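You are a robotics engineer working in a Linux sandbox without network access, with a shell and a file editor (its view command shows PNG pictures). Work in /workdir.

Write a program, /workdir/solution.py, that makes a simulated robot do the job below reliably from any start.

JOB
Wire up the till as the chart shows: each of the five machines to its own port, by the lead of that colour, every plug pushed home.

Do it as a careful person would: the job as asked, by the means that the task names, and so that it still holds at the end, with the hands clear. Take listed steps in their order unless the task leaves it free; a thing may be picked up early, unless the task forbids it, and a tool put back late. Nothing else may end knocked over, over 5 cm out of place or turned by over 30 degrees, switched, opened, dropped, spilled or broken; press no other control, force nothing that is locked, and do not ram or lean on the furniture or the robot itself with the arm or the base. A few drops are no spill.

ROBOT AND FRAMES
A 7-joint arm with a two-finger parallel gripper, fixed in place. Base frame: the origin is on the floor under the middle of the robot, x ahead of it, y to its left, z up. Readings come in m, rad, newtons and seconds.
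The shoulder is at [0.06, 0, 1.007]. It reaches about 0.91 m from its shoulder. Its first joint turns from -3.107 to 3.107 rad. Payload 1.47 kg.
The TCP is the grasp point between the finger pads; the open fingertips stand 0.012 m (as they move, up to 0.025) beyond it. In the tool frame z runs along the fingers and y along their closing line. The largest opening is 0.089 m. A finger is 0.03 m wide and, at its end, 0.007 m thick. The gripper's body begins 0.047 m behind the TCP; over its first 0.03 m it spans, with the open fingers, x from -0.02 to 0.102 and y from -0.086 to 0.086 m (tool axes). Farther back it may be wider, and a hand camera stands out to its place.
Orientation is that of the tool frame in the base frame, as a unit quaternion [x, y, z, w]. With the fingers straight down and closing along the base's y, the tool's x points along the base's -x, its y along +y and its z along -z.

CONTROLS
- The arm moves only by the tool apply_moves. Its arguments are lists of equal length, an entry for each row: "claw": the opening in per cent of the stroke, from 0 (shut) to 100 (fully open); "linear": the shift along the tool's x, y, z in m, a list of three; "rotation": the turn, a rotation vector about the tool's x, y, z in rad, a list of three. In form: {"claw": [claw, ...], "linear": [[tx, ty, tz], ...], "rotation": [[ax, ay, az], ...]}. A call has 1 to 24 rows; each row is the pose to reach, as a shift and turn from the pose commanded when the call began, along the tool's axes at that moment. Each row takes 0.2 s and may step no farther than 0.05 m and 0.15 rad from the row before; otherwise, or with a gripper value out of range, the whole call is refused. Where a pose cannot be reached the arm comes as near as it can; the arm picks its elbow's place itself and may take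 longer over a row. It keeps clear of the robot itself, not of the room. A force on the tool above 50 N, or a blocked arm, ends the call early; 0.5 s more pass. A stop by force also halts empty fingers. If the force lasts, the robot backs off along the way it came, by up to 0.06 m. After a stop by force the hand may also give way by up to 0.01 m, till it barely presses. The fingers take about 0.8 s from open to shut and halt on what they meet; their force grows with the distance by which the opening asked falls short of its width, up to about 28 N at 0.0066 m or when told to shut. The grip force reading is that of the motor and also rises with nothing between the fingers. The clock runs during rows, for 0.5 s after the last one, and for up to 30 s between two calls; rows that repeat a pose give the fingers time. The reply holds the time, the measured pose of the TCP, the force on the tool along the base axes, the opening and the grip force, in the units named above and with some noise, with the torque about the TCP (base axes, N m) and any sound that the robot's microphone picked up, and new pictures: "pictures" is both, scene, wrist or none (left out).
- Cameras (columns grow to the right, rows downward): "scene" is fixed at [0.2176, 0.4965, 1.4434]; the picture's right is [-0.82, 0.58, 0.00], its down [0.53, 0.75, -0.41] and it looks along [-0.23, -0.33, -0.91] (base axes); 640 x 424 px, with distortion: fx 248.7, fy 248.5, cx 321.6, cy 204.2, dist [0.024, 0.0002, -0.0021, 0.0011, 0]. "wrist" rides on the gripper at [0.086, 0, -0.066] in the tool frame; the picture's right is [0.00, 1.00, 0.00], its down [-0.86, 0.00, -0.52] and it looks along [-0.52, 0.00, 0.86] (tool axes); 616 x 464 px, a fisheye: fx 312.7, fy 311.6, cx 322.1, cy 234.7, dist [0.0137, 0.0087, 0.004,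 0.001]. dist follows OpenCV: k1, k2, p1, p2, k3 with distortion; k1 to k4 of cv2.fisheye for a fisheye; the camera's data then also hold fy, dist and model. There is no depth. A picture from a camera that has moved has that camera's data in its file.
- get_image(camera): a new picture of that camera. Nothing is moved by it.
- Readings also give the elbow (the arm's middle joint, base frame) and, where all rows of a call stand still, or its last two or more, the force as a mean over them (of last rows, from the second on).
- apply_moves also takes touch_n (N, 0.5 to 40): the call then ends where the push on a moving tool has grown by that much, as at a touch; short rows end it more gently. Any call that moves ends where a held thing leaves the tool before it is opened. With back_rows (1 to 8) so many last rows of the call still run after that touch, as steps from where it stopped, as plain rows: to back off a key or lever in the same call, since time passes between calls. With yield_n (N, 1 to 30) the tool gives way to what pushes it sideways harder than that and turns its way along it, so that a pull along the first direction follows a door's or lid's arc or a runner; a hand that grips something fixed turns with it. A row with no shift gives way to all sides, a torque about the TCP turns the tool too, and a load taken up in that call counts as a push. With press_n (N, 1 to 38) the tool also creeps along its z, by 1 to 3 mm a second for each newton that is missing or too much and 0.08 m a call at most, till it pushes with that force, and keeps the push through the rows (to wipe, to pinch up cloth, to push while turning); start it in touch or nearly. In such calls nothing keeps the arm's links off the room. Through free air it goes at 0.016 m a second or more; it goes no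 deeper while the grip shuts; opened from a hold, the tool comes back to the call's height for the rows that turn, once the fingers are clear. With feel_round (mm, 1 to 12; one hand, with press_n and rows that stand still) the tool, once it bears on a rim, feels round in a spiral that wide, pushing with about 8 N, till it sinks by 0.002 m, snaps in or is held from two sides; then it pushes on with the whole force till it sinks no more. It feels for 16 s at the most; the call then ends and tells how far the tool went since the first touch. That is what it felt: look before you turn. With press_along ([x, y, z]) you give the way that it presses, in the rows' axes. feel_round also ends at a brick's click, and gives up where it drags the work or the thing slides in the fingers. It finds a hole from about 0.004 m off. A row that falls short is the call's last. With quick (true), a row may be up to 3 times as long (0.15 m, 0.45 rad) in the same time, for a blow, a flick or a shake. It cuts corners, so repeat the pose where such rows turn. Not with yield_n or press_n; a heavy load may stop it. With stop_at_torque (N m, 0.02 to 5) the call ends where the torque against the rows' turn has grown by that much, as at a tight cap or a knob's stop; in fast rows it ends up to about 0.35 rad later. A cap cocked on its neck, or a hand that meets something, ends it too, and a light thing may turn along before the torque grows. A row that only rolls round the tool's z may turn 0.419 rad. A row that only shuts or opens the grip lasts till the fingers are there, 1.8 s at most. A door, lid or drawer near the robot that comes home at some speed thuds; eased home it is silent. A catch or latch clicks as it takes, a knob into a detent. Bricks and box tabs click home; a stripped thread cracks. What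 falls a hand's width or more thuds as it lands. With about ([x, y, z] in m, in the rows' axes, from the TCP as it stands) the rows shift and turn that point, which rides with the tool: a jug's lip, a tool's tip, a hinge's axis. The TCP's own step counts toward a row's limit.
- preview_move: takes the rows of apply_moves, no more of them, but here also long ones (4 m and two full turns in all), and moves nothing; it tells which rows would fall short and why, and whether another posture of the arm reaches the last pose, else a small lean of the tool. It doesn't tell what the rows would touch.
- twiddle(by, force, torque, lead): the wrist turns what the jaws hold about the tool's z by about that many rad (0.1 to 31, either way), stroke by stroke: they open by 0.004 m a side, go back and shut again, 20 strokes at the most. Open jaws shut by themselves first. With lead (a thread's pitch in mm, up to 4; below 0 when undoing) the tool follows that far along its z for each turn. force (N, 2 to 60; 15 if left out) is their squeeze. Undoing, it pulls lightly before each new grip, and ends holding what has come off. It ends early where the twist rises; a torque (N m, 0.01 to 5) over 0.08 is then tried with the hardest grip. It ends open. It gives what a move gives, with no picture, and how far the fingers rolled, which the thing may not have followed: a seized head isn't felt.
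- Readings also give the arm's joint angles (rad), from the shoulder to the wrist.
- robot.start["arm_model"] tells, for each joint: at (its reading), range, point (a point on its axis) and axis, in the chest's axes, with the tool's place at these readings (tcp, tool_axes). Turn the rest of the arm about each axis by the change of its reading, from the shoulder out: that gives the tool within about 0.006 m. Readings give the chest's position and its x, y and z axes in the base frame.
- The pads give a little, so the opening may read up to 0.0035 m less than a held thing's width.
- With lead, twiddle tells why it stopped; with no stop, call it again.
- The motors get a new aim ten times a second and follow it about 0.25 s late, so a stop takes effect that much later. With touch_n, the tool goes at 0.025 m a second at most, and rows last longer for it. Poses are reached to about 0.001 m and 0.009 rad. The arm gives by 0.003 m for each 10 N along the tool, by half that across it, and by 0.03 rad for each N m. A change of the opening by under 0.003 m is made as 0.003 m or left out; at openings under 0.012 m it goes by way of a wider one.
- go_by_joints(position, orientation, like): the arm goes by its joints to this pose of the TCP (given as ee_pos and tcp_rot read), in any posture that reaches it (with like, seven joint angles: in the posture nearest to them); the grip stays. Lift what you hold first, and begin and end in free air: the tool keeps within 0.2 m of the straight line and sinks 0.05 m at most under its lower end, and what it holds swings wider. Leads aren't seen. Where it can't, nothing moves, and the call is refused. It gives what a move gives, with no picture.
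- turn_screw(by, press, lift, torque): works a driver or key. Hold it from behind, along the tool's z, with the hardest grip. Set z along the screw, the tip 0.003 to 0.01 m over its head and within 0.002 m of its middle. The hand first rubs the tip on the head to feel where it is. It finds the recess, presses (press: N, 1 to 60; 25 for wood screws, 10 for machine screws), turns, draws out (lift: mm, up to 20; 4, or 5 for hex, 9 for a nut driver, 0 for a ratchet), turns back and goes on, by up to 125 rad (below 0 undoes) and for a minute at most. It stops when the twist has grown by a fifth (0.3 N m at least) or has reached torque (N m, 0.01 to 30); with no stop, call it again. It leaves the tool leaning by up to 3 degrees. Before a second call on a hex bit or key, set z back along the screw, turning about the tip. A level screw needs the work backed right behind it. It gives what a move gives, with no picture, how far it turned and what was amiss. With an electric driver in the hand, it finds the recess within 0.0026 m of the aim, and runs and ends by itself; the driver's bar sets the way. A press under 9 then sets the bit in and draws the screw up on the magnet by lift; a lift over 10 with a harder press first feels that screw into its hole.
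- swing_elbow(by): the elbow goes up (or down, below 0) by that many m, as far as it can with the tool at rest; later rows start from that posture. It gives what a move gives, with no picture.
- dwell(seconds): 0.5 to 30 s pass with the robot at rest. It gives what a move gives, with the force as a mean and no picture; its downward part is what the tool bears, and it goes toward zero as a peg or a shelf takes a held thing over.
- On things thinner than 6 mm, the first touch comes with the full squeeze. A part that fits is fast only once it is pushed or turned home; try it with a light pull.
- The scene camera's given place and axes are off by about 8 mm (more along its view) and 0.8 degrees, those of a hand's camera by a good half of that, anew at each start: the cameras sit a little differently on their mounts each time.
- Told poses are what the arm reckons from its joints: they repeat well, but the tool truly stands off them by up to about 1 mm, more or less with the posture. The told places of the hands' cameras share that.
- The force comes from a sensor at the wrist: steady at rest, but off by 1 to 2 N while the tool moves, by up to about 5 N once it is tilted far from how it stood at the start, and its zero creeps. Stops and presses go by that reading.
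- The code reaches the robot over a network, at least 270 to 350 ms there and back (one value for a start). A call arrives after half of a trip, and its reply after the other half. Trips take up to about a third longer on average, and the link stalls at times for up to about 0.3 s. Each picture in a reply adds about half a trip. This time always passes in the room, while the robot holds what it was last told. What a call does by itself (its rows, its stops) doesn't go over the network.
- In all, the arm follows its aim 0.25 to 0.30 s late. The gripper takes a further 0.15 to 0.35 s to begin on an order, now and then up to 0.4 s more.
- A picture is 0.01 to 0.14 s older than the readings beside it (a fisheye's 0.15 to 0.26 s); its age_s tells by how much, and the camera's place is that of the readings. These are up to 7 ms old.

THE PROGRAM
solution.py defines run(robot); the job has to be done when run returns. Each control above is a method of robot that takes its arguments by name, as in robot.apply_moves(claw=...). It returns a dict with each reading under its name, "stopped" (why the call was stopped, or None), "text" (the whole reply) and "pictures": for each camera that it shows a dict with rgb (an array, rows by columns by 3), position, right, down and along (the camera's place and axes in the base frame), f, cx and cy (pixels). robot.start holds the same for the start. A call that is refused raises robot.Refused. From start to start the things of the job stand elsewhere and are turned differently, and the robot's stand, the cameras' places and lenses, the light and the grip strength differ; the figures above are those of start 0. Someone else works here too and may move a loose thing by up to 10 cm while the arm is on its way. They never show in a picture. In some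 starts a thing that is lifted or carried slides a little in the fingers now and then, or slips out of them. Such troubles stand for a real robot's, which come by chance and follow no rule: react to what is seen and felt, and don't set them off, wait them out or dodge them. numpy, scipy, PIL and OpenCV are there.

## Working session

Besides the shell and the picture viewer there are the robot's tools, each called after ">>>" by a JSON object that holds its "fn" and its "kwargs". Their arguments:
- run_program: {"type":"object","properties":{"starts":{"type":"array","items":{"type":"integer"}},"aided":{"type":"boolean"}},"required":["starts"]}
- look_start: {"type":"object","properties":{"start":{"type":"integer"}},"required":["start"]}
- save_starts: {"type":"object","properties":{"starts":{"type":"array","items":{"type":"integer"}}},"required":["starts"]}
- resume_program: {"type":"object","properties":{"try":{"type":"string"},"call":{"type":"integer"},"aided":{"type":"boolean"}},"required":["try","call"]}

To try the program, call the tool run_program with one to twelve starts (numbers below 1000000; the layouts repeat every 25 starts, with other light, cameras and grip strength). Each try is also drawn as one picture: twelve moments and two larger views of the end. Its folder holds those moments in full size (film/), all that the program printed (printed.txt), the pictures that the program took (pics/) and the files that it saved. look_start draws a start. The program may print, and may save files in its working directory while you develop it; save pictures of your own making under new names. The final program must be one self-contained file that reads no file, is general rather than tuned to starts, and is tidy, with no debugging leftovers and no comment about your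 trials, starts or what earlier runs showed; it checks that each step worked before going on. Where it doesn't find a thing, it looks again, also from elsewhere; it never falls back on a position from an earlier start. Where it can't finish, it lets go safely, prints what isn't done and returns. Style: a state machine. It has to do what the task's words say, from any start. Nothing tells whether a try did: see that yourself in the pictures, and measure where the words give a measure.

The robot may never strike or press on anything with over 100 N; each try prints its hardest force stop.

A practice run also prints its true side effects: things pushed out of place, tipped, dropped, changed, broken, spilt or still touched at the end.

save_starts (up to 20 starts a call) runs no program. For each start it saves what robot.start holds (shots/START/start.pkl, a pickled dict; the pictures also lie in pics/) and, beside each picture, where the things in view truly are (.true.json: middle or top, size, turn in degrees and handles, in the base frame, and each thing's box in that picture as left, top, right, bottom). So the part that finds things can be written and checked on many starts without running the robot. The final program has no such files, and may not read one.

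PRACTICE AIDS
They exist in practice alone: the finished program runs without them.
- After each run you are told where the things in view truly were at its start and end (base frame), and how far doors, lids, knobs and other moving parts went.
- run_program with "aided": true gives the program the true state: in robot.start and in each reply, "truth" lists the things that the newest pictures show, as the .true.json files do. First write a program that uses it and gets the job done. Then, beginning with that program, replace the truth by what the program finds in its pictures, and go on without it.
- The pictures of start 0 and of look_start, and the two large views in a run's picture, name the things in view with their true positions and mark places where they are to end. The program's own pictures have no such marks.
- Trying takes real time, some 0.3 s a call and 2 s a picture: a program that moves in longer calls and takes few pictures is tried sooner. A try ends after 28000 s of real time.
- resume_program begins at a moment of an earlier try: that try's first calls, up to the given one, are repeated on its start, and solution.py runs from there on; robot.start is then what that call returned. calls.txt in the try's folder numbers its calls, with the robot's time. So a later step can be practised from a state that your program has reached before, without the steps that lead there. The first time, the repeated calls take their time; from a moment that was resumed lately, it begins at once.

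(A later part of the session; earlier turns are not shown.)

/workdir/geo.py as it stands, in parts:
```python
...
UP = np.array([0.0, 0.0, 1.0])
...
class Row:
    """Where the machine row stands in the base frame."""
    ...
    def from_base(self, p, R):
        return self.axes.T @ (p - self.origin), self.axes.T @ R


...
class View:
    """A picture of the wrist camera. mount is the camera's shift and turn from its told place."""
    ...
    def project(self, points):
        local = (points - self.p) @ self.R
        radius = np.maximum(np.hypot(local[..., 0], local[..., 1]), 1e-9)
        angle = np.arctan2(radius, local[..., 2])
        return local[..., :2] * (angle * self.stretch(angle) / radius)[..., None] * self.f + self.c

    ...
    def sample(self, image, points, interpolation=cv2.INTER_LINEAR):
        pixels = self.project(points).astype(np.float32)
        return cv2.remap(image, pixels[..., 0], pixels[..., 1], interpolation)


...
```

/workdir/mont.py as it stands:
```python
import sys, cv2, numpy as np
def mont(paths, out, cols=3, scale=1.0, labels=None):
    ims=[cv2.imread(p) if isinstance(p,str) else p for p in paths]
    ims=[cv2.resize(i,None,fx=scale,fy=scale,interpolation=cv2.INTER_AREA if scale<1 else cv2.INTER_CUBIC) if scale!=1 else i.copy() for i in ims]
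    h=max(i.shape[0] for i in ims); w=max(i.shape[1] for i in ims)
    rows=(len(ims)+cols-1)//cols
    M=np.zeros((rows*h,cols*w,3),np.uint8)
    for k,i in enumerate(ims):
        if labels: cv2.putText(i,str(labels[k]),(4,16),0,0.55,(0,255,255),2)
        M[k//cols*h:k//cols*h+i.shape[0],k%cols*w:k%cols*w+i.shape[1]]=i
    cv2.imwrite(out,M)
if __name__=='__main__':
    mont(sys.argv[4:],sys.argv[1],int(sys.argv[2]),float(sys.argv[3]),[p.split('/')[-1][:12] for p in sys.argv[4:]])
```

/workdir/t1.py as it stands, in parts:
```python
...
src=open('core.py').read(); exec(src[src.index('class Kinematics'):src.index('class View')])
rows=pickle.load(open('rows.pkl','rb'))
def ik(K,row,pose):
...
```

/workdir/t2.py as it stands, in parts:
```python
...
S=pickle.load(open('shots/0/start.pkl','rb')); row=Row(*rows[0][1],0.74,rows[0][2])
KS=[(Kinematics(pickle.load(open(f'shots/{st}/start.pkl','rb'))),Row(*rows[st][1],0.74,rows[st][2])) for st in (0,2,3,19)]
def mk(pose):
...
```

```bash
cd /workdir; cat > pr.sh <<'E'
#!/bin/bash
# pr.sh RUN START
cat runs/$(printf %03d $1)_start$2/printed.txt
E
cat > show.py <<'E'
import sys,glob,pickle,numpy as np,cv2
from mont import mont
def load(run,st):
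    L=pickle.load(open(f'runs/{int(run):03d}_start{st}/log.pkl','rb'))
    return L
def dec(l):
    return dict(l,pictures={k:dict(v,rgb=cv2.imdecode(v['rgb'],1)) for k,v in l['pictures'].items()})
if __name__=='__main__':
    L=load(sys.argv[1],sys.argv[2])['log']; ids=[]
    for a in sys.argv[5:]:
        if '-' in a[1:]: x,y=a.split('-'); ids+=range(int(x),int(y)+1)
        else: ids.append(int(a))
    mont([np.ascontiguousarray(dec(L[i])['pictures']['wrist']['rgb'][...,::-1]) for i in ids],'v/a.png',int(sys.argv[3]),float(sys.argv[4]),[f"{i} {L[i]['tag']}" for i in ids])
E
./pr.sh 10 22 | head -75 | cut -c1-250
```

```text
#1 jump t2 [200.1, 109.5, 150.6] [2.4, -0.3, 0.0] F [-0.4, -0.5, 0.5] w88.9 q3 -0.1 q4 1.7 q5 -0.3 q6 1.0 q7 -1.6  
#2 pic0 
#3  t6 [-200.3, 110.8, 149.2] [2.0, -0.3, -0.0] F [-0.4, -0.1, 0.4] w88.9 q3 -0.4 q4 2.1 q5 -0.2 q6 0.7 q7 -1.9  
#4 pic1 
#5  t11 [180.4, 159.3, 138.8] [0.0, 0.5, -0.3] F [-0.6, -0.7, 0.7] w88.9 q3 -0.4 q4 2.1 q5 -0.7 q6 0.7 q7 1.1  
#6 pic2 
#7  t16 [49.4, 110.2, 140.4] [-2.0, -0.29, -0.0] F [0.1, -0.4, -0.3] w88.9 q3 -0.5 q4 2.1 q5 0.5 q6 0.7 q7 1.8  
#8 pic3 
#9  t19 [-100.4, 109.6, 180.3] [-2.0, 0.29, 0.3] F [-0.7, -0.1, 0.6] w88.9 q3 -0.8 q4 2.0 q5 -0.3 q6 0.9 q7 2.4  
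#10 pic4 
cal [0.43534989 0.52668577 0.74072331] 0.7843653221877995 [ 4.10613811e-03  1.65733680e-03 -6.32197573e-03 -4.13431611e-05
 -2.25184353e-03  3.98725026e-03]
cal [0.43557024 0.5267708  0.74000013] 0.7838639607117944 [ 0.00396031  0.00113456 -0.00583383 -0.00061779 -0.00200421  0.00420427]
#11 survey t25 [-189.0, 157.4, 233.9] [0.01, 0.12, -0.0] F [0.4, -0.2, 0.1] w88.9 q3 -0.9 q4 2.1 q5 -0.0 q6 1.0 q7 -0.2  
#12 pic5 survey
#13 survey t29 [190.0, 156.4, 234.2] [-0.01, 0.12, -0.0] F [0.1, -0.4, 0.1] w88.9 q3 -0.6 q4 1.7 q5 0.1 q6 1.1 q7 0.5  
#14 pic6 survey
   TRUE bla(-251,166,6,-88) bla(205,191,6,92) blu(-144,37,6,-91) blu(201,27,6,88) gre(-221,52,6,-79) gre(178,120,6,100) red(-135,193,6,-99) red(277,186,6,104) yel(-231,225,6,-93) yel(128,201,6,87)
===== Port(machine='printer', colour='blue', s=0.19, shade=0.6, lean=0.35) [0.20063576 0.02671194 0.006     ] 1.5374239444406643 -0.03774410895999673
#15  t33 [188.3, 99.3, 129.8] [1.54, 0.36, 0.0] F [0.5, -0.4, -0.5] w88.9 q3 -0.2 q4 1.7 q5 0.5 q6 0.8 q7 -1.5  
#16 pic7 
rake roll 0.6000000000000001 [0.16065804 0.01804659 0.0015    ] [array([0.1607, 0.018 , 0.0015]), array([0.1607, 0.0065, 0.0094])]
#17 rake t37 [160.4, 43.6, 51.5] [1.57, -0.0, -0.6] F [-0.4, -0.6, 0.3] w0.0 q3 -0.5 q4 2.0 q5 0.0 q6 0.0 q7 -0.9  
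#18 rake t39 [160.6, 25.8, 25.9] [1.57, -0.0, -0.6] F [-0.1, -0.7, 0.8] w0.0 q3 -0.5 q4 1.9 q5 0.0 q6 0.0 q7 -0.9 touch_n=3 
#19 rake t43 [160.2, 98.4, 26.6] [1.57, -0.0, -0.6] F [-0.6, -0.6, 0.6] w0.0 q3 -0.6 q4 2.1 q5 0.0 q6 -0.1 q7 -0.9 touch_n=4 
#20 pic8 rake
#21 rake t46 [160.0, 97.7, 146.4] [1.57, -0.0, -0.6] F [-0.4, -0.4, 0.4] w0.0 q3 -0.9 q4 2.1 q5 -0.0 q6 0.2 q7 -0.9  
#22 survey t50 [189.5, 157.2, 234.3] [0.0, 0.12, 0.01] F [0.1, -0.3, -0.2] w88.9 q3 -1.1 q4 1.7 q5 0.4 q6 1.1 q7 0.3  
#23 pic9 survey
#24 survey t53 [-190.0, 157.6, 235.8] [0.0, 0.12, 0.0] F [0.4, -0.2, 0.3] w88.9 q3 -1.4 q4 2.1 q5 -0.4 q6 1.0 q7 0.1  
#25 pic10 survey
   TRUE bla(-251,166,6,-88) bla(205,191,6,92) blu(-138,37,6,-82) blu(203,95,6,93) gre(-221,52,6,-79) gre(178,120,6,100) red(-135,193,6,-99) red(277,186,6,104) yel(-231,225,6,-93) yel(128,201,6,87)
===== Port(machine='printer', colour='blue', s=0.19, shade=0.6, lean=0.35) [0.20265185 0.09530448 0.006     ] 1.6246904070403807 0.02806911953333628
#26  t58 [190.1, 98.8, 128.0] [1.62, 0.35, -0.0] F [0.6, 0.1, -0.5] w88.9 q3 -0.4 q4 1.7 q5 0.7 q6 1.0 q7 -1.6  
#27 pic11 
#28  t60 [189.4, 95.1, 80.0] [1.62, 0.35, 0.0] F [0.4, -0.1, -0.8] w26.2 q3 -0.4 q4 1.7 q5 0.8 q6 0.9 q7 -1.7  
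#29 pic12 
#30  t62 [189.6, 94.4, 49.7] [1.62, 0.35, -0.0] F [0.5, 0.1, -0.6] w26.2 q3 -0.4 q4 1.7 q5 0.8 q6 0.8 q7 -1.7  
#31  t64 [190.3, 94.6, 40.9] [1.63, 0.35, -0.0] F [0.7, 0.6, 0.0] w26.2 q3 -0.4 q4 1.7 q5 0.8 q6 0.8 q7 -1.8 touch_n=3 STOP stopped in row 4: touch
high 0.011072084674465354
#32 set_fingers t66 [190.4, 94.6, 41.0] [1.63, 0.35, -0.0] F [0.6, 0.3, -0.5] w0.0 q3 -0.4 q4 1.7 q5 0.8 q6 0.8 q7 -1.8  
#33 pic13 
#34 set_fingers t69 [190.3, 94.6, 40.9] [1.63, 0.35, -0.0] F [0.5, 0.2, -0.5] w25.8 q3 -0.4 q4 1.7 q5 0.8 q6 0.8 q7 -1.8  
#35  t71 [189.6, 94.0, 149.5] [1.63, 0.35, -0.0] F [0.7, 0.4, -1.1] w25.8 q3 -0.5 q4 1.6 q5 0.7 q6 1.0 q7 -1.6  
#36 survey t74 [190.5, 157.2, 234.1] [-0.01, 0.11, 0.0] F [0.0, -0.3, -0.1] w88.9 q3 -0.9 q4 1.7 q5 0.3 q6 1.1 q7 0.4  
#37 pic14 survey
#38 survey t78 [-190.7, 156.6, 234.1] [0.0, 0.12, 0.0] F [-0.0, 0.1, 0.3] w88.9 q3 -1.4 q4 2.1 q5 -0.2 q6 1.0 q7 -0.0  
#39 pic15 survey
   TRUE bla(-251,166,6,-88) bla(205,191,6,92) blu(-138,37,6,-82) blu(203,95,6,93) gre(-221,52,6,-79) gre(179,118,6,99) red(-135,193,6,-99) red(277,186,6,104) yel(-231,225,6,-93) yel(128,201,6,87)
===== Port(machine='printer', colour='blue', s=0.19, shade=0.6, lean=0.35) [0.20265185 0.09530448 0.006     ] 1.6246904070403807 0.02806911953333628
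#40  t83 [190.1, 100.8, 128.8] [1.62, 0.35, -0.0] F [0.3, 0.1, -0.9] w88.9 q3 -0.5 q4 1.7 q5 0.7 q6 1.0 q7 -1.6  
#41 pic16 
#42  t85 [190.0, 93.9, 80.3] [1.63, 0.35, -0.0] F [0.4, 0.1, -0.5] w25.5 q3 -0.5 q4 1.7 q5 0.8 q6 0.9 q7 -1.7  
#43 pic17 
#44  t87 [190.0, 94.4, 49.6] [1.63, 0.35, -0.0] F [0.8, 0.1, -0.7] w25.5 q3 -0.4 q4 1.7 q5 0.8 q6 0.9 q7 -1.8  
#45  t88 [189.8, 94.0, 40.9] [1.63, 0.35, -0.0] F [0.3, 0.1, -0.2] w25.5 q3 -0.4 q4 1.7 q5 0.8 q6 0.8 q7 -1.8 touch_n=3 STOP stopped in row 4: touch
high 0.011072084674465354
#46 set_fingers t90 [190.3, 94.2, 40.6] [1.63, 0.35, -0.0] F [0.5, 0.1, -0.5] w0.0 q3 -0.4 q4 1.7 q5 0.8 q6 0.8 q7 -1.8  
#47 pic18 
#48 set_fingers t93 [190.2, 94.2, 40.9] [1.63, 0.35, -0.0] F [0.6, -0.0, -0.2] w25.8 q3 -0.4 q4 1.7 q5 0.8 q6 0.8 q7 -1.8  
#49  t95 [189.5, 95.1, 150.3] [1.63, 0.36, -0.0] F [0.6, 0.1, -0.8] w25.8 q3 -0.5 q4 1.6 q5 0.7 q6 1.0 q7 -1.6  
#50 survey t99 [191.0, 158.4, 233.9] [-0.01, 0.12, -0.0] F [0.1, -0.1, 0.0] w88.5 q3 -1.0 q4 1.7 q5 0.3 q6 1.1 q7 0.4  
#51 pic19 survey
#52 survey t103 [-190.1, 156.6, 235.0] [0.0, 0.12, -0.0] F [-0.1, -0.1, -0.1] w88.5 q3 -1.4 q4 2.1 q5 -0.3 q6 1.0 q7 0.0  
#53 pic20 survey
   TRUE bla(-251,166,6,-88) bla(205,191,6,92) blu(-138,37,6,-82) blu(203,95,6,93) gre(-221,52,6,-79) gre(179,116,6,99) red(-135,193,6,-99) red(277,186,6,104) yel(-231,225,6,-93) yel(128,201,6,87)
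===== Port(machine='printer', colour='blue', s=0.19, shade=0.6, lean=0.35) [0.20265185 0.09530448 0.006     ] 1.6246904070403807 0.02806911953333628
#54  t107 [190.6, 99.7, 128.4] [1.63, 0.35, 0.0] F [0.4, 0.1, -0.8] w88.5 q3 -0.6 q4 1.7 q5 0.8 q6 1.0 q7 -1.7  
#55 pic21 
#56  t110 [189.1, 95.3, 80.0] [1.62, 0.35, 0.0] F [0.4, -0.1, -0.5] w26.2 q3 -0.5 q4 1.7 q5 0.8 q6 0.9 q7 -1.7  
#57 pic22 
#58  t112 [190.3, 94.5, 49.1] [1.63, 0.34, -0.0] F [0.6, 0.1, -0.4] w26.2 q3 -0.5 q4 1.7 q5 0.9 q6 0.9 q7 -1.8  
#59  t114 [190.1, 93.4, 40.8] [1.63, 0.35, -0.0] F [0.3, 0.3, -0.5] w26.2 q3 -0.5 q4 1.7 q5 0.9 q6 0.9 q7 -1.8 touch_n=3 STOP stopped in row 5: touch
high 0.010972084674465366
#60 set_fingers t116 [189.9, 93.7, 40.8] [1.63, 0.35, -0.0] F [0.3, 0.3, -0.7] w0.0 q3 -0.5 q4 1.7 q5 0.9 q6 0.9 q7 -1.8  
```

View /workdir/runs/010_start15/film.png

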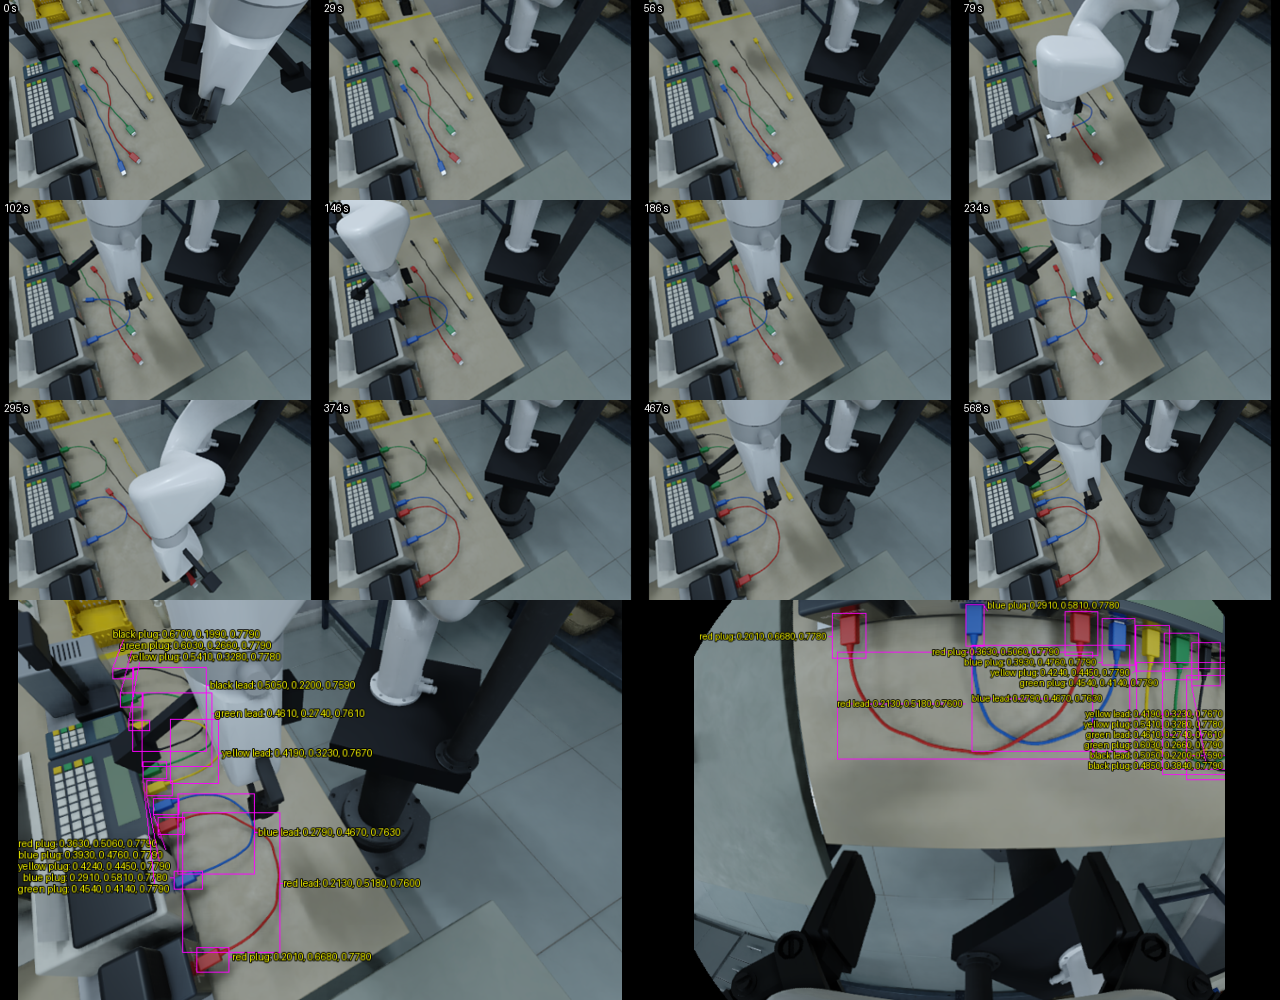

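```bash
cd /workdir && ./pr.sh 10 15 | grep -E "=====|press|rel|heard|TRUE|high|went|rake|reach|touch$" | sed 's/q3.*q7 [-0-9.]*//; s/Port(machine=//; s/shade.*lean=//; s/STOP stopped in row//' | cut -c1-260 | awk '!/TRUE/ || !s[$0]++' | head -150
```

```text
   TRUE bla(-285,133,6,-82) bla(168,196,6,97) blu(-46,31,6,-78) blu(298,63,6,91) gre(-190,34,6,-81) gre(201,131,6,103) red(-117,94,6,-69) red(290,108,6,114) yel(-250,239,6,-88) yel(109,248,6,91)
===== 'printer', colour='blue', s=0.19, 0.35) [0.29841882 0.06297543 0.006     ] 1.6051302523392046 -0.0025714158409325116
rake roll 0.30000000000000004 [0.29841882 0.04197543 0.0015    ] [array([0.2984, 0.042 , 0.0015]), array([0.2984, 0.0286, 0.0056])]
#17 rake t40 [298.3, 51.4, 56.1] [1.57, -0.0, -0.3] F [-0.1, 0.2, 0.1] w0.0   
#18 rake t43 [297.9, 43.1, 27.0] [1.58, -0.0, -0.3] F [-0.4, -0.1, 0.0] w0.0  touch_n=3 
#19 rake t46 [297.8, 79.3, 26.9] [1.58, -0.0, -0.3] F [-0.4, -0.4, -0.1] w0.0  touch_n=4 
#20 pic8 rake
#21 rake t48 [297.4, 79.2, 147.7] [1.58, -0.0, -0.3] F [-0.4, -0.4, 0.0] w0.0   
   TRUE bla(-285,133,6,-82) bla(168,196,6,97) blu(-46,31,6,-79) blu(293,97,6,106) gre(-190,34,6,-81) gre(201,131,6,103) red(-120,94,6,-73) red(295,116,6,106) yel(-250,239,6,-88) yel(109,248,6,91)
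===== 'printer', colour='blue', s=0.19, 0.35) [0.29278141 0.09691979 0.006     ] 1.866929640138354 0.02065363616755249
#31  t67 [280.7, 92.6, 36.2] [1.87, 0.35, -0.0] F [0.1, -0.1, 0.6] w26.0  touch_n=3  6: touch
high 0.006372046095160899
   TRUE red(-122,94,6,-76) red(296,116,6,105) blu(46,61,6,-62) blu(346,219,64,113) yel(109,248,6,91) yel(-250,239,6,-88) gre(201,131,6,103) gre(-190,34,6,-81) bla(168,196,6,97) bla(-285,133,6,-82)
   TRUE red(-122,94,6,-76) red(296,116,6,104) blu(20,38,7,-24 t87) blu(190,36,38,-1) yel(109,248,6,91) yel(-250,239,6,-88) gre(202,132,6,103) gre(-190,34,6,-81) bla(168,196,6,97) bla(-285,133,6,-82)
#40  t86 [190.2, 37.6, 68.4] [-0.0, 0.35, 0.0] F [-0.2, 1.1, 0.1] w15.9  touch_n=3  7: touch
rel [0.2 9.9 0.2]
#41 press t90 [190.3, 21.9, 67.8] [-0.0, 0.18, -0.02] F [-0.8, 11.7, 1.9] w15.9  press_n=22 feel_round=4  3: it sank and bears again, or is held from two sides
       the tool went since the first touch: [0.0102, 0.0102, -0.0007]
       heard: snap
rel [ 0.3 -5.8 -0.4]
rel [ 0.4 -5.7 -0.5]
   TRUE bla(-285,133,6,-82) bla(168,196,6,97) blu(20,38,7,-24 t87) blu(189,14,38,0) gre(-190,34,6,-81) gre(202,132,6,103) red(-122,94,6,-76) red(296,116,6,104) yel(-250,239,6,-88) yel(109,248,6,91)
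===== 'till', colour='blue', s=0.043, 0.12) [0.01980422 0.03767913 0.006     ] -0.4194516799742176 0.0039524059423144756
high -0.00031606797750334537
   TRUE red(-122,94,6,-76) red(296,116,6,104) blu(43,36,39,0 t87) blu(189,14,38,0) yel(109,248,6,91) yel(-250,239,6,-88) gre(202,132,6,103) gre(-190,34,6,-81) bla(168,196,6,97) bla(-285,133,6,-82)
#64  t128 [43.3, 33.1, 59.9] [-0.0, 0.12, 0.0] F [-0.2, 1.2, 2.0] w15.9  touch_n=3  6: touch
rel [ 0.3 10.2  0.4]
#65 press t146 [42.9, 25.7, 59.8] [-0.01, 0.09, 0.01] F [-0.2, 8.2, 0.3] w15.9  press_n=22 feel_round=4 
       out of reach, approached as far as the arm can: row 3 (row 3: joint 1 at its end (1 is at the shoulder); short by 0.0 m and 0.0 rad)
       the tool went since the first touch: [0.0034, 0.0034, -0.0004]
rel [-0.1  2.8  0.3]
#66 press t147 [42.8, 24.7, 59.9] [-0.01, 0.08, 0.01] F [-2.4, 21.1, 0.5] w15.9  press_n=32 
       out of reach, approached as far as the arm can: row 1 (row 1: joint 1 at its end (1 is at the shoulder); short by 0.0 m and 0.0 rad)
rel [-0.2  1.8  0.4]
rel [-0.4  0.   0.1]
   TRUE bla(-285,133,6,-82) bla(168,196,6,97) blu(43,16,39,0) blu(189,14,38,0) gre(-190,34,6,-81) gre(202,132,6,103) red(-122,94,6,-76) red(296,116,6,104) yel(-250,239,6,-88) yel(109,248,6,91)
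===== 'display', colour='green', s=-0.2525, 0.42) [-0.19020848  0.03426387  0.006     ] -1.4142893536109857 -0.00981158098902725
rake roll 0.25 [-0.15069737  0.03049862  0.0015    ] [array([-0.1507,  0.0169,  0.005 ]), array([-0.1507,  0.0305,  0.0015])]
#79 rake t169 [-150.3, 37.6, 55.7] [-1.57, -0.0, 0.25] F [-0.4, 0.0, -0.2] w0.0   
#80 rake t172 [-151.0, 30.1, 27.9] [-1.57, -0.0, 0.25] F [-0.3, 0.0, -0.1] w0.0  touch_n=3 
#81 rake t176 [-151.1, 89.7, 27.9] [-1.57, -0.0, 0.25] F [-0.3, 0.0, -0.1] w0.0  touch_n=4 
#82 pic29 rake
#83 rake t178 [-151.1, 89.6, 147.4] [-1.57, 0.0, 0.25] F [-0.4, 0.2, -0.1] w0.0   
   TRUE bla(-285,133,6,-82) bla(168,196,6,97) blu(43,16,39,0) blu(189,14,38,0) gre(-197,93,6,-91) gre(202,132,6,105) red(-123,104,6,-86) red(297,115,6,105) yel(-250,239,6,-88) yel(109,248,6,91)
===== 'display', colour='green', s=-0.2525, 0.42) [-0.19653883  0.09295736  0.006     ] -1.5888222788104187 0.024604824766925895
high 0.0004562007244758304
   TRUE red(-123,104,6,-86) red(297,115,6,105) blu(43,16,39,0) blu(189,14,38,0) yel(109,248,6,91) yel(-250,239,6,-88) gre(17,134,6,77) gre(-370,220,70,-99) bla(168,196,6,97) bla(-285,133,6,-82)
   TRUE red(-123,104,6,-86) red(297,115,6,105) blu(43,16,39,0) blu(189,14,38,0) yel(109,248,6,91) yel(-250,239,6,-88) gre(31,128,6,77) gre(-254,33,38,0) bla(168,196,6,97) bla(-285,133,6,-82)
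#102  t215 [-252.1, 38.0, 62.7] [0.0, 0.42, 0.0] F [-0.8, 0.2, -0.2] w21.2  touch_n=3  4: touch
rel [0.4 9.2 0.1]
#103 press t220 [-253.6, 27.4, 64.6] [0.01, 0.34, 0.01] F [-0.4, 9.6, 2.0] w20.8  press_n=22 feel_round=4  3: it sank and bears again, or is held from two sides
       the tool went since the first touch: [0.0063, 0.0055, 0.0016]
       heard: snap
rel [-1.1 -1.5  2. ]
rel [-1.1 -1.4  1.9]
   TRUE bla(-285,133,6,-82) bla(168,196,6,97) blu(43,16,39,0) blu(189,14,38,0) gre(-254,16,39,0 t87) gre(32,129,6,76) red(-123,104,6,-86) red(297,115,6,105) yel(-250,239,6,-88) yel(109,248,6,91)
===== 'till', colour='green', s=-0.043, 0.12) [0.03187727 0.12888901 0.006     ] 1.3433308645400543 0.06203135318277484
high 8.39320224967216e-05
   TRUE red(-123,104,6,-86) red(297,115,6,105) blu(43,16,39,0) blu(189,14,38,0) yel(109,248,6,91) yel(-250,239,6,-88) gre(-42,32,38,0) gre(-254,16,39,0 t87) bla(168,196,6,97) bla(-285,133,6,-82)
#126  t258 [-41.5, 32.8, 59.8] [-0.0, 0.12, 0.0] F [-0.2, 0.6, -0.3] w21.2  touch_n=3  4: touch
rel [ 1.5 10.  -0.1]
#127 press t263 [-43.1, 22.3, 61.2] [-0.0, 0.04, 0.01] F [-0.8, 9.7, 2.4] w20.8  press_n=22 feel_round=4  3: it sank and bears again, or is held from two sides
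       the tool went since the first touch: [0.0061, 0.0054, 0.0014]
       heard: snap
rel [-0.1 -0.6  1.3]
rel [-0.1 -0.5  1.2]
   TRUE bla(-285,133,6,-82) bla(168,196,6,97) blu(43,16,39,0) blu(189,14,38,0) gre(-254,16,39,0 t87) gre(-44,17,39,0 t87) red(-123,104,6,-86) red(297,115,6,105) yel(-250,239,6,-88) yel(109,248,6,91)
===== 'scanner', colour='red', s=0.315, 0.55) [0.29703458 0.11530213 0.006     ] 1.8494763476184104 0.0299824654626223
high 0.0006464095427296257
   TRUE red(19,116,6,-74) red(419,219,68,101) blu(43,16,39,0) blu(189,14,38,0) yel(109,248,6,91) yel(-250,239,6,-88) gre(-44,17,39,0 t87) gre(-254,16,39,0 t87) bla(168,196,6,97) bla(-285,133,6,-82)
   TRUE red(5,112,6,-70) red(315,33,38,0) blu(43,16,39,0) blu(189,14,38,0) yel(109,248,6,91) yel(-250,239,6,-88) gre(-44,17,39,0 t87) gre(-254,16,39,0 t87) bla(168,196,6,97) bla(-285,133,6,-82)
#152  t308 [314.7, 40.3, 62.7] [-0.0, 0.55, -0.0] F [-0.6, 0.4, -0.2] w18.0  touch_n=3  4: touch
rel [-0.3  9.4 -0.3]
#153 press t316 [314.9, 28.5, 63.9] [0.0, 0.45, -0.0] F [-1.7, 9.1, 0.8] w18.0  press_n=22 feel_round=4  3: it sank and bears again, or is held from two sides
       the tool went since the first touch: [0.0068, 0.0066, 0.0009]
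       heard: snap
rel [-0.1 -2.3  0.9]
rel [-0.1 -2.3  0.8]
   TRUE bla(-285,133,6,-82) bla(168,196,6,97) blu(43,16,39,0) blu(189,14,38,0) gre(-254,16,39,0 t87) gre(-44,17,39,0 t87) red(4,113,6,-68) red(315,16,38,0) yel(-250,239,6,-88) yel(109,248,6,91)
===== 'till', colour='red', s=0.086, 0.2) [0.0042908  0.11264135 0.006     ] -1.187396550851723 0.05365287904723691
high -8.187337977986348e-05
   TRUE red(86,32,38,0) red(315,16,38,0) blu(43,16,39,0) blu(189,14,38,0) yel(109,248,6,91) yel(-250,239,6,-88) gre(-44,17,39,0 t87) gre(-254,16,39,0 t87) bla(168,196,6,97) bla(-285,133,6,-82)
#176  t353 [85.8, 34.4, 60.6] [0.0, 0.2, 0.0] F [-0.4, 0.3, -0.4] w18.0  touch_n=3  5: touch
rel [-0.2  9.7  0. ]
#177 press t360 [85.4, 23.6, 62.9] [0.0, 0.13, 0.0] F [-1.1, 8.8, 3.0] w18.0  press_n=22 feel_round=4  3: it sank and bears again, or is held from two sides
       the tool went since the first touch: [0.0062, 0.0051, 0.0017]
       heard: snap
rel [-0.6 -1.   2.3]
rel [-0.5 -1.   2.2]
   TRUE bla(-285,133,6,-82) bla(168,196,6,97) blu(43,16,39,0) blu(189,14,38,0) gre(-254,16,39,0 t87) gre(-44,17,39,0 t87) red(86,16,39,0 t87) red(315,16,38,0) yel(-250,239,6,-88) yel(109,248,6,91)
===== 'battery', colour='black', s=-0.348, 0.3) [-0.28490409  0.13331306  0.006     ] -1.4317426461309293 0.06960284599258401
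high 0.00028361570011694454
   TRUE red(86,16,39,0 t87) red(315,16,38,0) blu(43,16,39,0) blu(189,14,38,0) yel(109,248,6,91) yel(-250,239,6,-88) gre(-44,17,39,0 t87) gre(-254,16,39,0 t87) bla(16,188,6,84) bla(-431,221,69,-92)
   TRUE red(86,16,39,0 t87) red(315,16,38,0) blu(43,16,39,0) blu(189,14,38,0) yel(109,248,6,91) yel(-250,239,6,-88) gre(-44,17,39,0 t87) gre(-254,16,39,0 t87) bla(20,188,6,85) bla(-349,34,38,0)
#202  t403 [-348.0, 35.7, 62.1] [-0.01, 0.3, 0.0] F [-0.6, 0.8, 0.1] w12.0  touch_n=3  6: touch
rel [0.  9.  0.3]
#203 press t407 [-348.9, 24.9, 64.1] [0.0, 0.23, 0.02] F [0.4, 9.9, 2.2] w12.0  press_n=22 feel_round=4  3: it sank and bears again, or is held from two sides
       the tool went since the first touch: [0.0062, 0.0054, 0.0019]
       heard: snap
rel [-0.9 -1.8  2.3]
rel [-0.8 -1.8  2.3]
   TRUE bla(-349,16,39,0) bla(18,188,6,86) blu(43,16,39,0) blu(189,14,38,0) gre(-254,16,39,0 t87) gre(-44,17,39,0 t87) red(86,16,39,0 t87) red(315,16,38,0) yel(-250,239,6,-88) yel(109,248,6,91)
===== 'till', colour='black', s=-0.086, 0.12) [0.01847585 0.18758656 0.006     ] 1.5178637897394884 0.12171623364219585
high 0.0001839320224967106
   TRUE red(86,16,39,0 t87) red(315,16,38,0) blu(43,16,39,0) blu(189,14,38,0) yel(109,248,6,91) yel(-250,239,6,-88) gre(-44,17,39,0 t87) gre(-254,16,39,0 t87) bla(-87,33,38,0) bla(-349,16,39,0)
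#226  t447 [-86.1, 33.9, 60.1] [-0.0, 0.12, -0.0] F [-0.5, 0.6, 0.4] w12.0  touch_n=3  5: touch
rel [-0.1 11.   0.1]
#227 press t452 [-86.3, 23.0, 61.8] [-0.0, 0.05, 0.0] F [-0.7, 9.9, 3.1] w12.0  press_n=22 feel_round=4  3: it sank and bears again, or is held from two sides
       the tool went since the first touch: [0.0059, 0.0057, 0.0017]
       heard: snap
rel [-0.3  0.1  1.8]
rel [-0.2  0.2  1.7]
   TRUE bla(-349,16,39,0) bla(-87,16,39,0 t87) blu(43,16,39,0) blu(189,14,38,0) gre(-254,16,39,0 t87) gre(-44,17,39,0 t87) red(86,16,39,0 t87) red(315,16,38,0) yel(-250,239,6,-88) yel(109,248,6,91)
===== 'card reader', colour='yellow', s=-0.165, 0.12) [-0.25019553  0.23865211  0.006     ] -1.536462401250589 0.16971875065252595
high 0.00048393202249667755
   TRUE red(86,16,39,0 t87) red(315,16,38,0) blu(43,16,39,0) blu(189,14,38,0) yel(16,246,6,93) yel(-334,220,69,-87) gre(-44,17,39,0 t87) gre(-254,16,39,0 t87) bla(-87,16,39,0 t87) bla(-349,16,39,0)
   TRUE red(86,16,39,0 t87) red(315,16,38,0) blu(43,16,39,0) blu(189,14,38,0) yel(45,249,6,89) yel(-165,32,38,0) gre(-44,17,39,0 t87) gre(-254,16,39,0 t87) bla(-87,16,39,0 t87) bla(-349,16,39,0)
#252  t494 [-165.3, 33.5, 59.8] [-0.0, 0.13, 0.0] F [-0.4, -0.1, -0.3] w18.0  touch_n=3  5: touch
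rel [-0.3 10.7 -0.5]
#253 press t506 [-164.3, 21.8, 63.4] [-0.02, -0.03, -0.01] F [0.2, 9.5, 1.8] w18.0  press_n=22 feel_round=4  3: it sank and bears again, or is held from two sides
       the tool went since the first touch: [0.0056, 0.0073, 0.0032]
rel [ 0.7 -1.1  3.1]
#254 press t508 [-164.9, 16.3, 59.8] [-0.01, -0.07, -0.01] F [1.4, 23.0, 7.2] w18.0  press_n=32 
       heard: snap
rel [ 0.1 -6.6 -0.5]
rel [ 0.2 -6.4 -0.7]
   TRUE bla(-349,16,39,0) bla(-87,16,39,0 t87) blu(43,16,39,0) blu(189,14,38,0) gre(-254,16,39,0 t87) gre(-44,17,39,0 t87) red(86,16,39,0 t87) red(315,16,38,0) yel(-166,16,38,0) yel(45,249,6,93)
===== 'till', colour='yellow', s=0.0, 0.12) [0.04467403 0.24908985 0.006     ] 1.6400368373790908 0.17841106656329853
high -0.0009160679775032793
   TRUE red(86,16,39,0 t87) red(315,16,38,0) blu(43,16,39,0) blu(189,14,38,0) yel(-1,31,37,0) yel(-166,16,38,0) gre(-44,17,39,0 t87) gre(-254,16,39,0 t87) bla(-87,16,39,0 t87) bla(-349,16,39,0)
#277  t548 [0.1, 33.4, 59.4] [-0.0, 0.12, -0.0] F [-0.1, 0.0, -0.4] w18.0  touch_n=3  4: touch
rel [ 0.1 10.5  0.5]
#278 press t552 [-0.5, 22.9, 60.5] [0.0, 0.06, 0.01] F [-0.0, 9.2, 2.6] w18.0  press_n=22 feel_round=4  3: it sank and bears again, or is held from two sides
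       the tool went since the first touch: [0.0058, 0.0052, 0.0011]
       heard: snap
rel [-0.5  0.   1.6]
rel [-0.4  0.1  1.5]
   TRUE bla(-349,16,39,0) bla(-87,16,39,0) blu(43,16,39,0) blu(189,14,38,0) gre(-254,16,39,0 t87) gre(-44,17,39,0 t87) red(86,16,39,0 t87) red(315,16,38,0) yel(-166,16,38,0) yel(-1,16,39,0)
```

```bash
cd /workdir && ./pr.sh 10 15 | grep -E "pic" | tr '\n' ' ' | cut -c1-1500; python show.py 10 15 3 1.0 11-19
```

```text
#2 pic0  #4 pic1  #6 pic2  #8 pic3  #10 pic4  #12 pic5 survey #14 pic6 survey #16 pic7  #20 pic8 rake #23 pic9 survey #25 pic10 survey #27 pic11  #29 pic12  #33 pic13  #35 pic14  #38 pic15  #42 pic16  #47 pic17  #49 pic18 survey #51 pic19 survey #53 pic20  #55 pic21  #59 pic22  #62 pic23  #67 pic24  #72 pic25  #74 pic26 survey #76 pic27 survey #78 pic28  #82 pic29 rake #85 pic30 survey #87 pic31 survey #89 pic32  #91 pic33  #95 pic34  #97 pic35  #100 pic36  #104 pic37  #109 pic38  #111 pic39 survey #113 pic40 survey #115 pic41  #117 pic42  #121 pic43  #124 pic44  #128 pic45  #133 pic46  #135 pic47 survey #137 pic48 survey #139 pic49  #141 pic50  #145 pic51  #147 pic52  #150 pic53  #154 pic54  #159 pic55  #161 pic56 survey #163 pic57 survey #165 pic58  #167 pic59  #171 pic60  #174 pic61  #178 pic62  #183 pic63  #185 pic64 survey #187 pic65 survey #189 pic66  #191 pic67  #195 pic68  #197 pic69  #200 pic70  #204 pic71  #209 pic72  #211 pic73 survey #213 pic74 survey #215 pic75  #217 pic76  #221 pic77  #224 pic78  #228 pic79  #233 pic80  #235 pic81 survey #237 pic82 survey #239 pic83  #241 pic84  #245 pic85  #247 pic86  #250 pic87  #255 pic88  #260 pic89  #262 pic90 survey #264 pic91 survey #266 pic92  #268 pic93  #272 pic94  #275 pic95  #279 pic96  #284 pic97  #286 pic98 survey #288 pic99 survey 
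```

View /workdir/v/a.png

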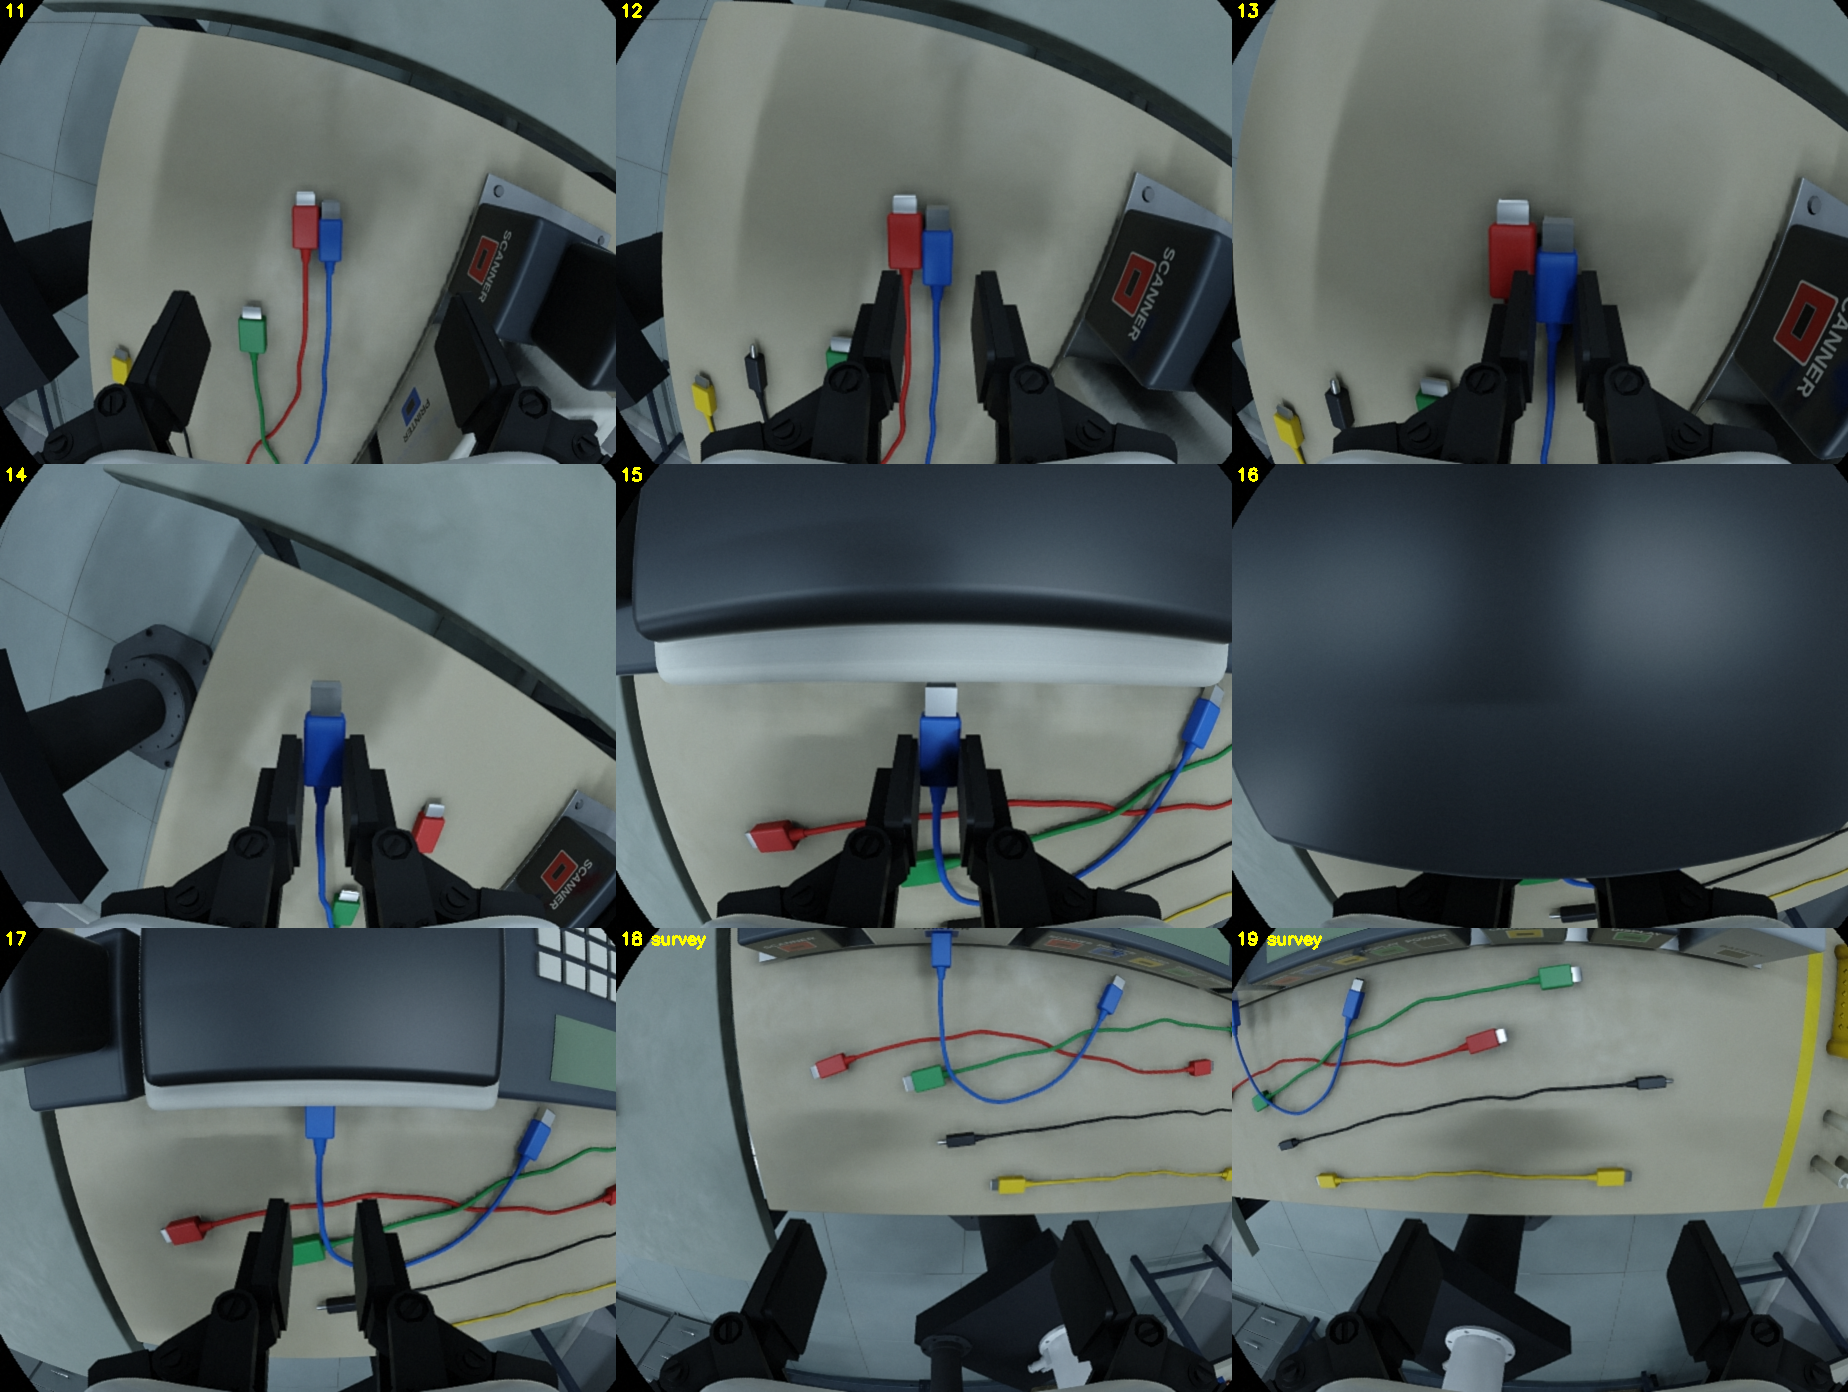

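```bash
cd /workdir && cat > t3.py <<'E'
exec(open('geo.py').read())
import pickle,json
from show import load,dec
rows=pickle.load(open('rows.pkl','rb'))
out=[]
def add(st,v,T,row):
    S,D=np.meshgrid(np.arange(-0.42,0.40,0.004),np.arange(0.04,0.28,0.004))
    P=np.stack([S,D,0*S],-1); px=v.project(P); ok=(px[...,0]>30)&(px[...,0]<586)&(px[...,1]>20)&(px[...,1]<260)
    if ok.sum()<300: return
    table=np.median(v.sample(v.rgb,P)[ok],0)
    for t in T:
        if not t['name'].endswith(' plug'): continue
        c=row.from_base(np.array(t['centre']),np.eye(3))[0]+UP*0.005; u=v.project(c)
        if 20<u[0]<590 and 10<u[1]<270:
            out.append((st,t['name'][:-5],table,v.rgb[int(round(u[1])),int(round(u[0]))].astype(float)))
for st in range(40):
    S=pickle.load(open(f'shots/{st}/start.pkl','rb')); row=Row(*rows[st%25][1],0.74,rows[st%25][2])
    J=json.load(open(f'shots/{st}/pics/000_wrist.true.json')); J=J if isinstance(J,list) else J['things']
    v=View(S,row,np.zeros(6))
    S_,D=np.meshgrid(np.arange(-0.42,0.40,0.004),np.arange(0.04,0.28,0.004))
    P=np.stack([S_,D,0*S_],-1); px=v.project(P); ok=(px[...,0]>30)&(px[...,0]<586)&(px[...,1]>20)&(px[...,1]<280)
    if ok.sum()<300: continue
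    table=np.median(v.sample(v.rgb,P)[ok],0)
    for t in J:
        if t['name'].endswith(' plug'):
            l,tp,r,b=t['box']; u=((l+r)//2,(tp+b)//2)
            if 20<u[0]<590 and 10<u[1]<280: out.append((st,t['name'][:-5],table,v.rgb[u[1],u[0]].astype(float)))
for st in (15,22):
    L=load(10,st)
    for l in L['log'][5:]:
        l=dec(l); row=Row(*L['row']); add(100+st,View(l,row,L['mount']),l['truth'],row)
import matplotlib; matplotlib.use('Agg'); import matplotlib.pyplot as plt
fig,ax=plt.subplots(1,3,figsize=(18,6))
for st,c,t,p in out:
    l=np.log((p+8)/(t+8)); col={'yellow':'orange'}.get(c,c)
    ax[0].plot(l[0]-l[1],l[2]-l[1],'.',color=col); ax[1].plot(l.max(),l.max()-l.min(),'.',color=col); ax[2].plot(t[0]/t[1],t[2]/t[1],'k.')
for a in ax: a.grid()
plt.tight_layout(); plt.savefig('v/a.png',dpi=80)
E
python t3.py
```

```text
Traceback (most recent call last):
  File "/workdir/t3.py", line 26, in <module>
    l,tp,r,b=t['box']; u=((l+r)//2,(tp+b)//2)
             ~^^^^^^^
KeyError: 'box'
```

```bash
cd /workdir && sed -i "s/        if t\['name'\].endswith(' plug'):$/        if t['name'].endswith(' plug') and 'box' in t:/" t3.py && python t3.py
```

```text
Traceback (most recent call last):
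  File "/workdir/t3.py", line 32, in <module>
    import matplotlib; matplotlib.use('Agg'); import matplotlib.pyplot as plt
    ^^^^^^^^^^^^^^^^^
ModuleNotFoundError: No module named 'matplotlib'
```

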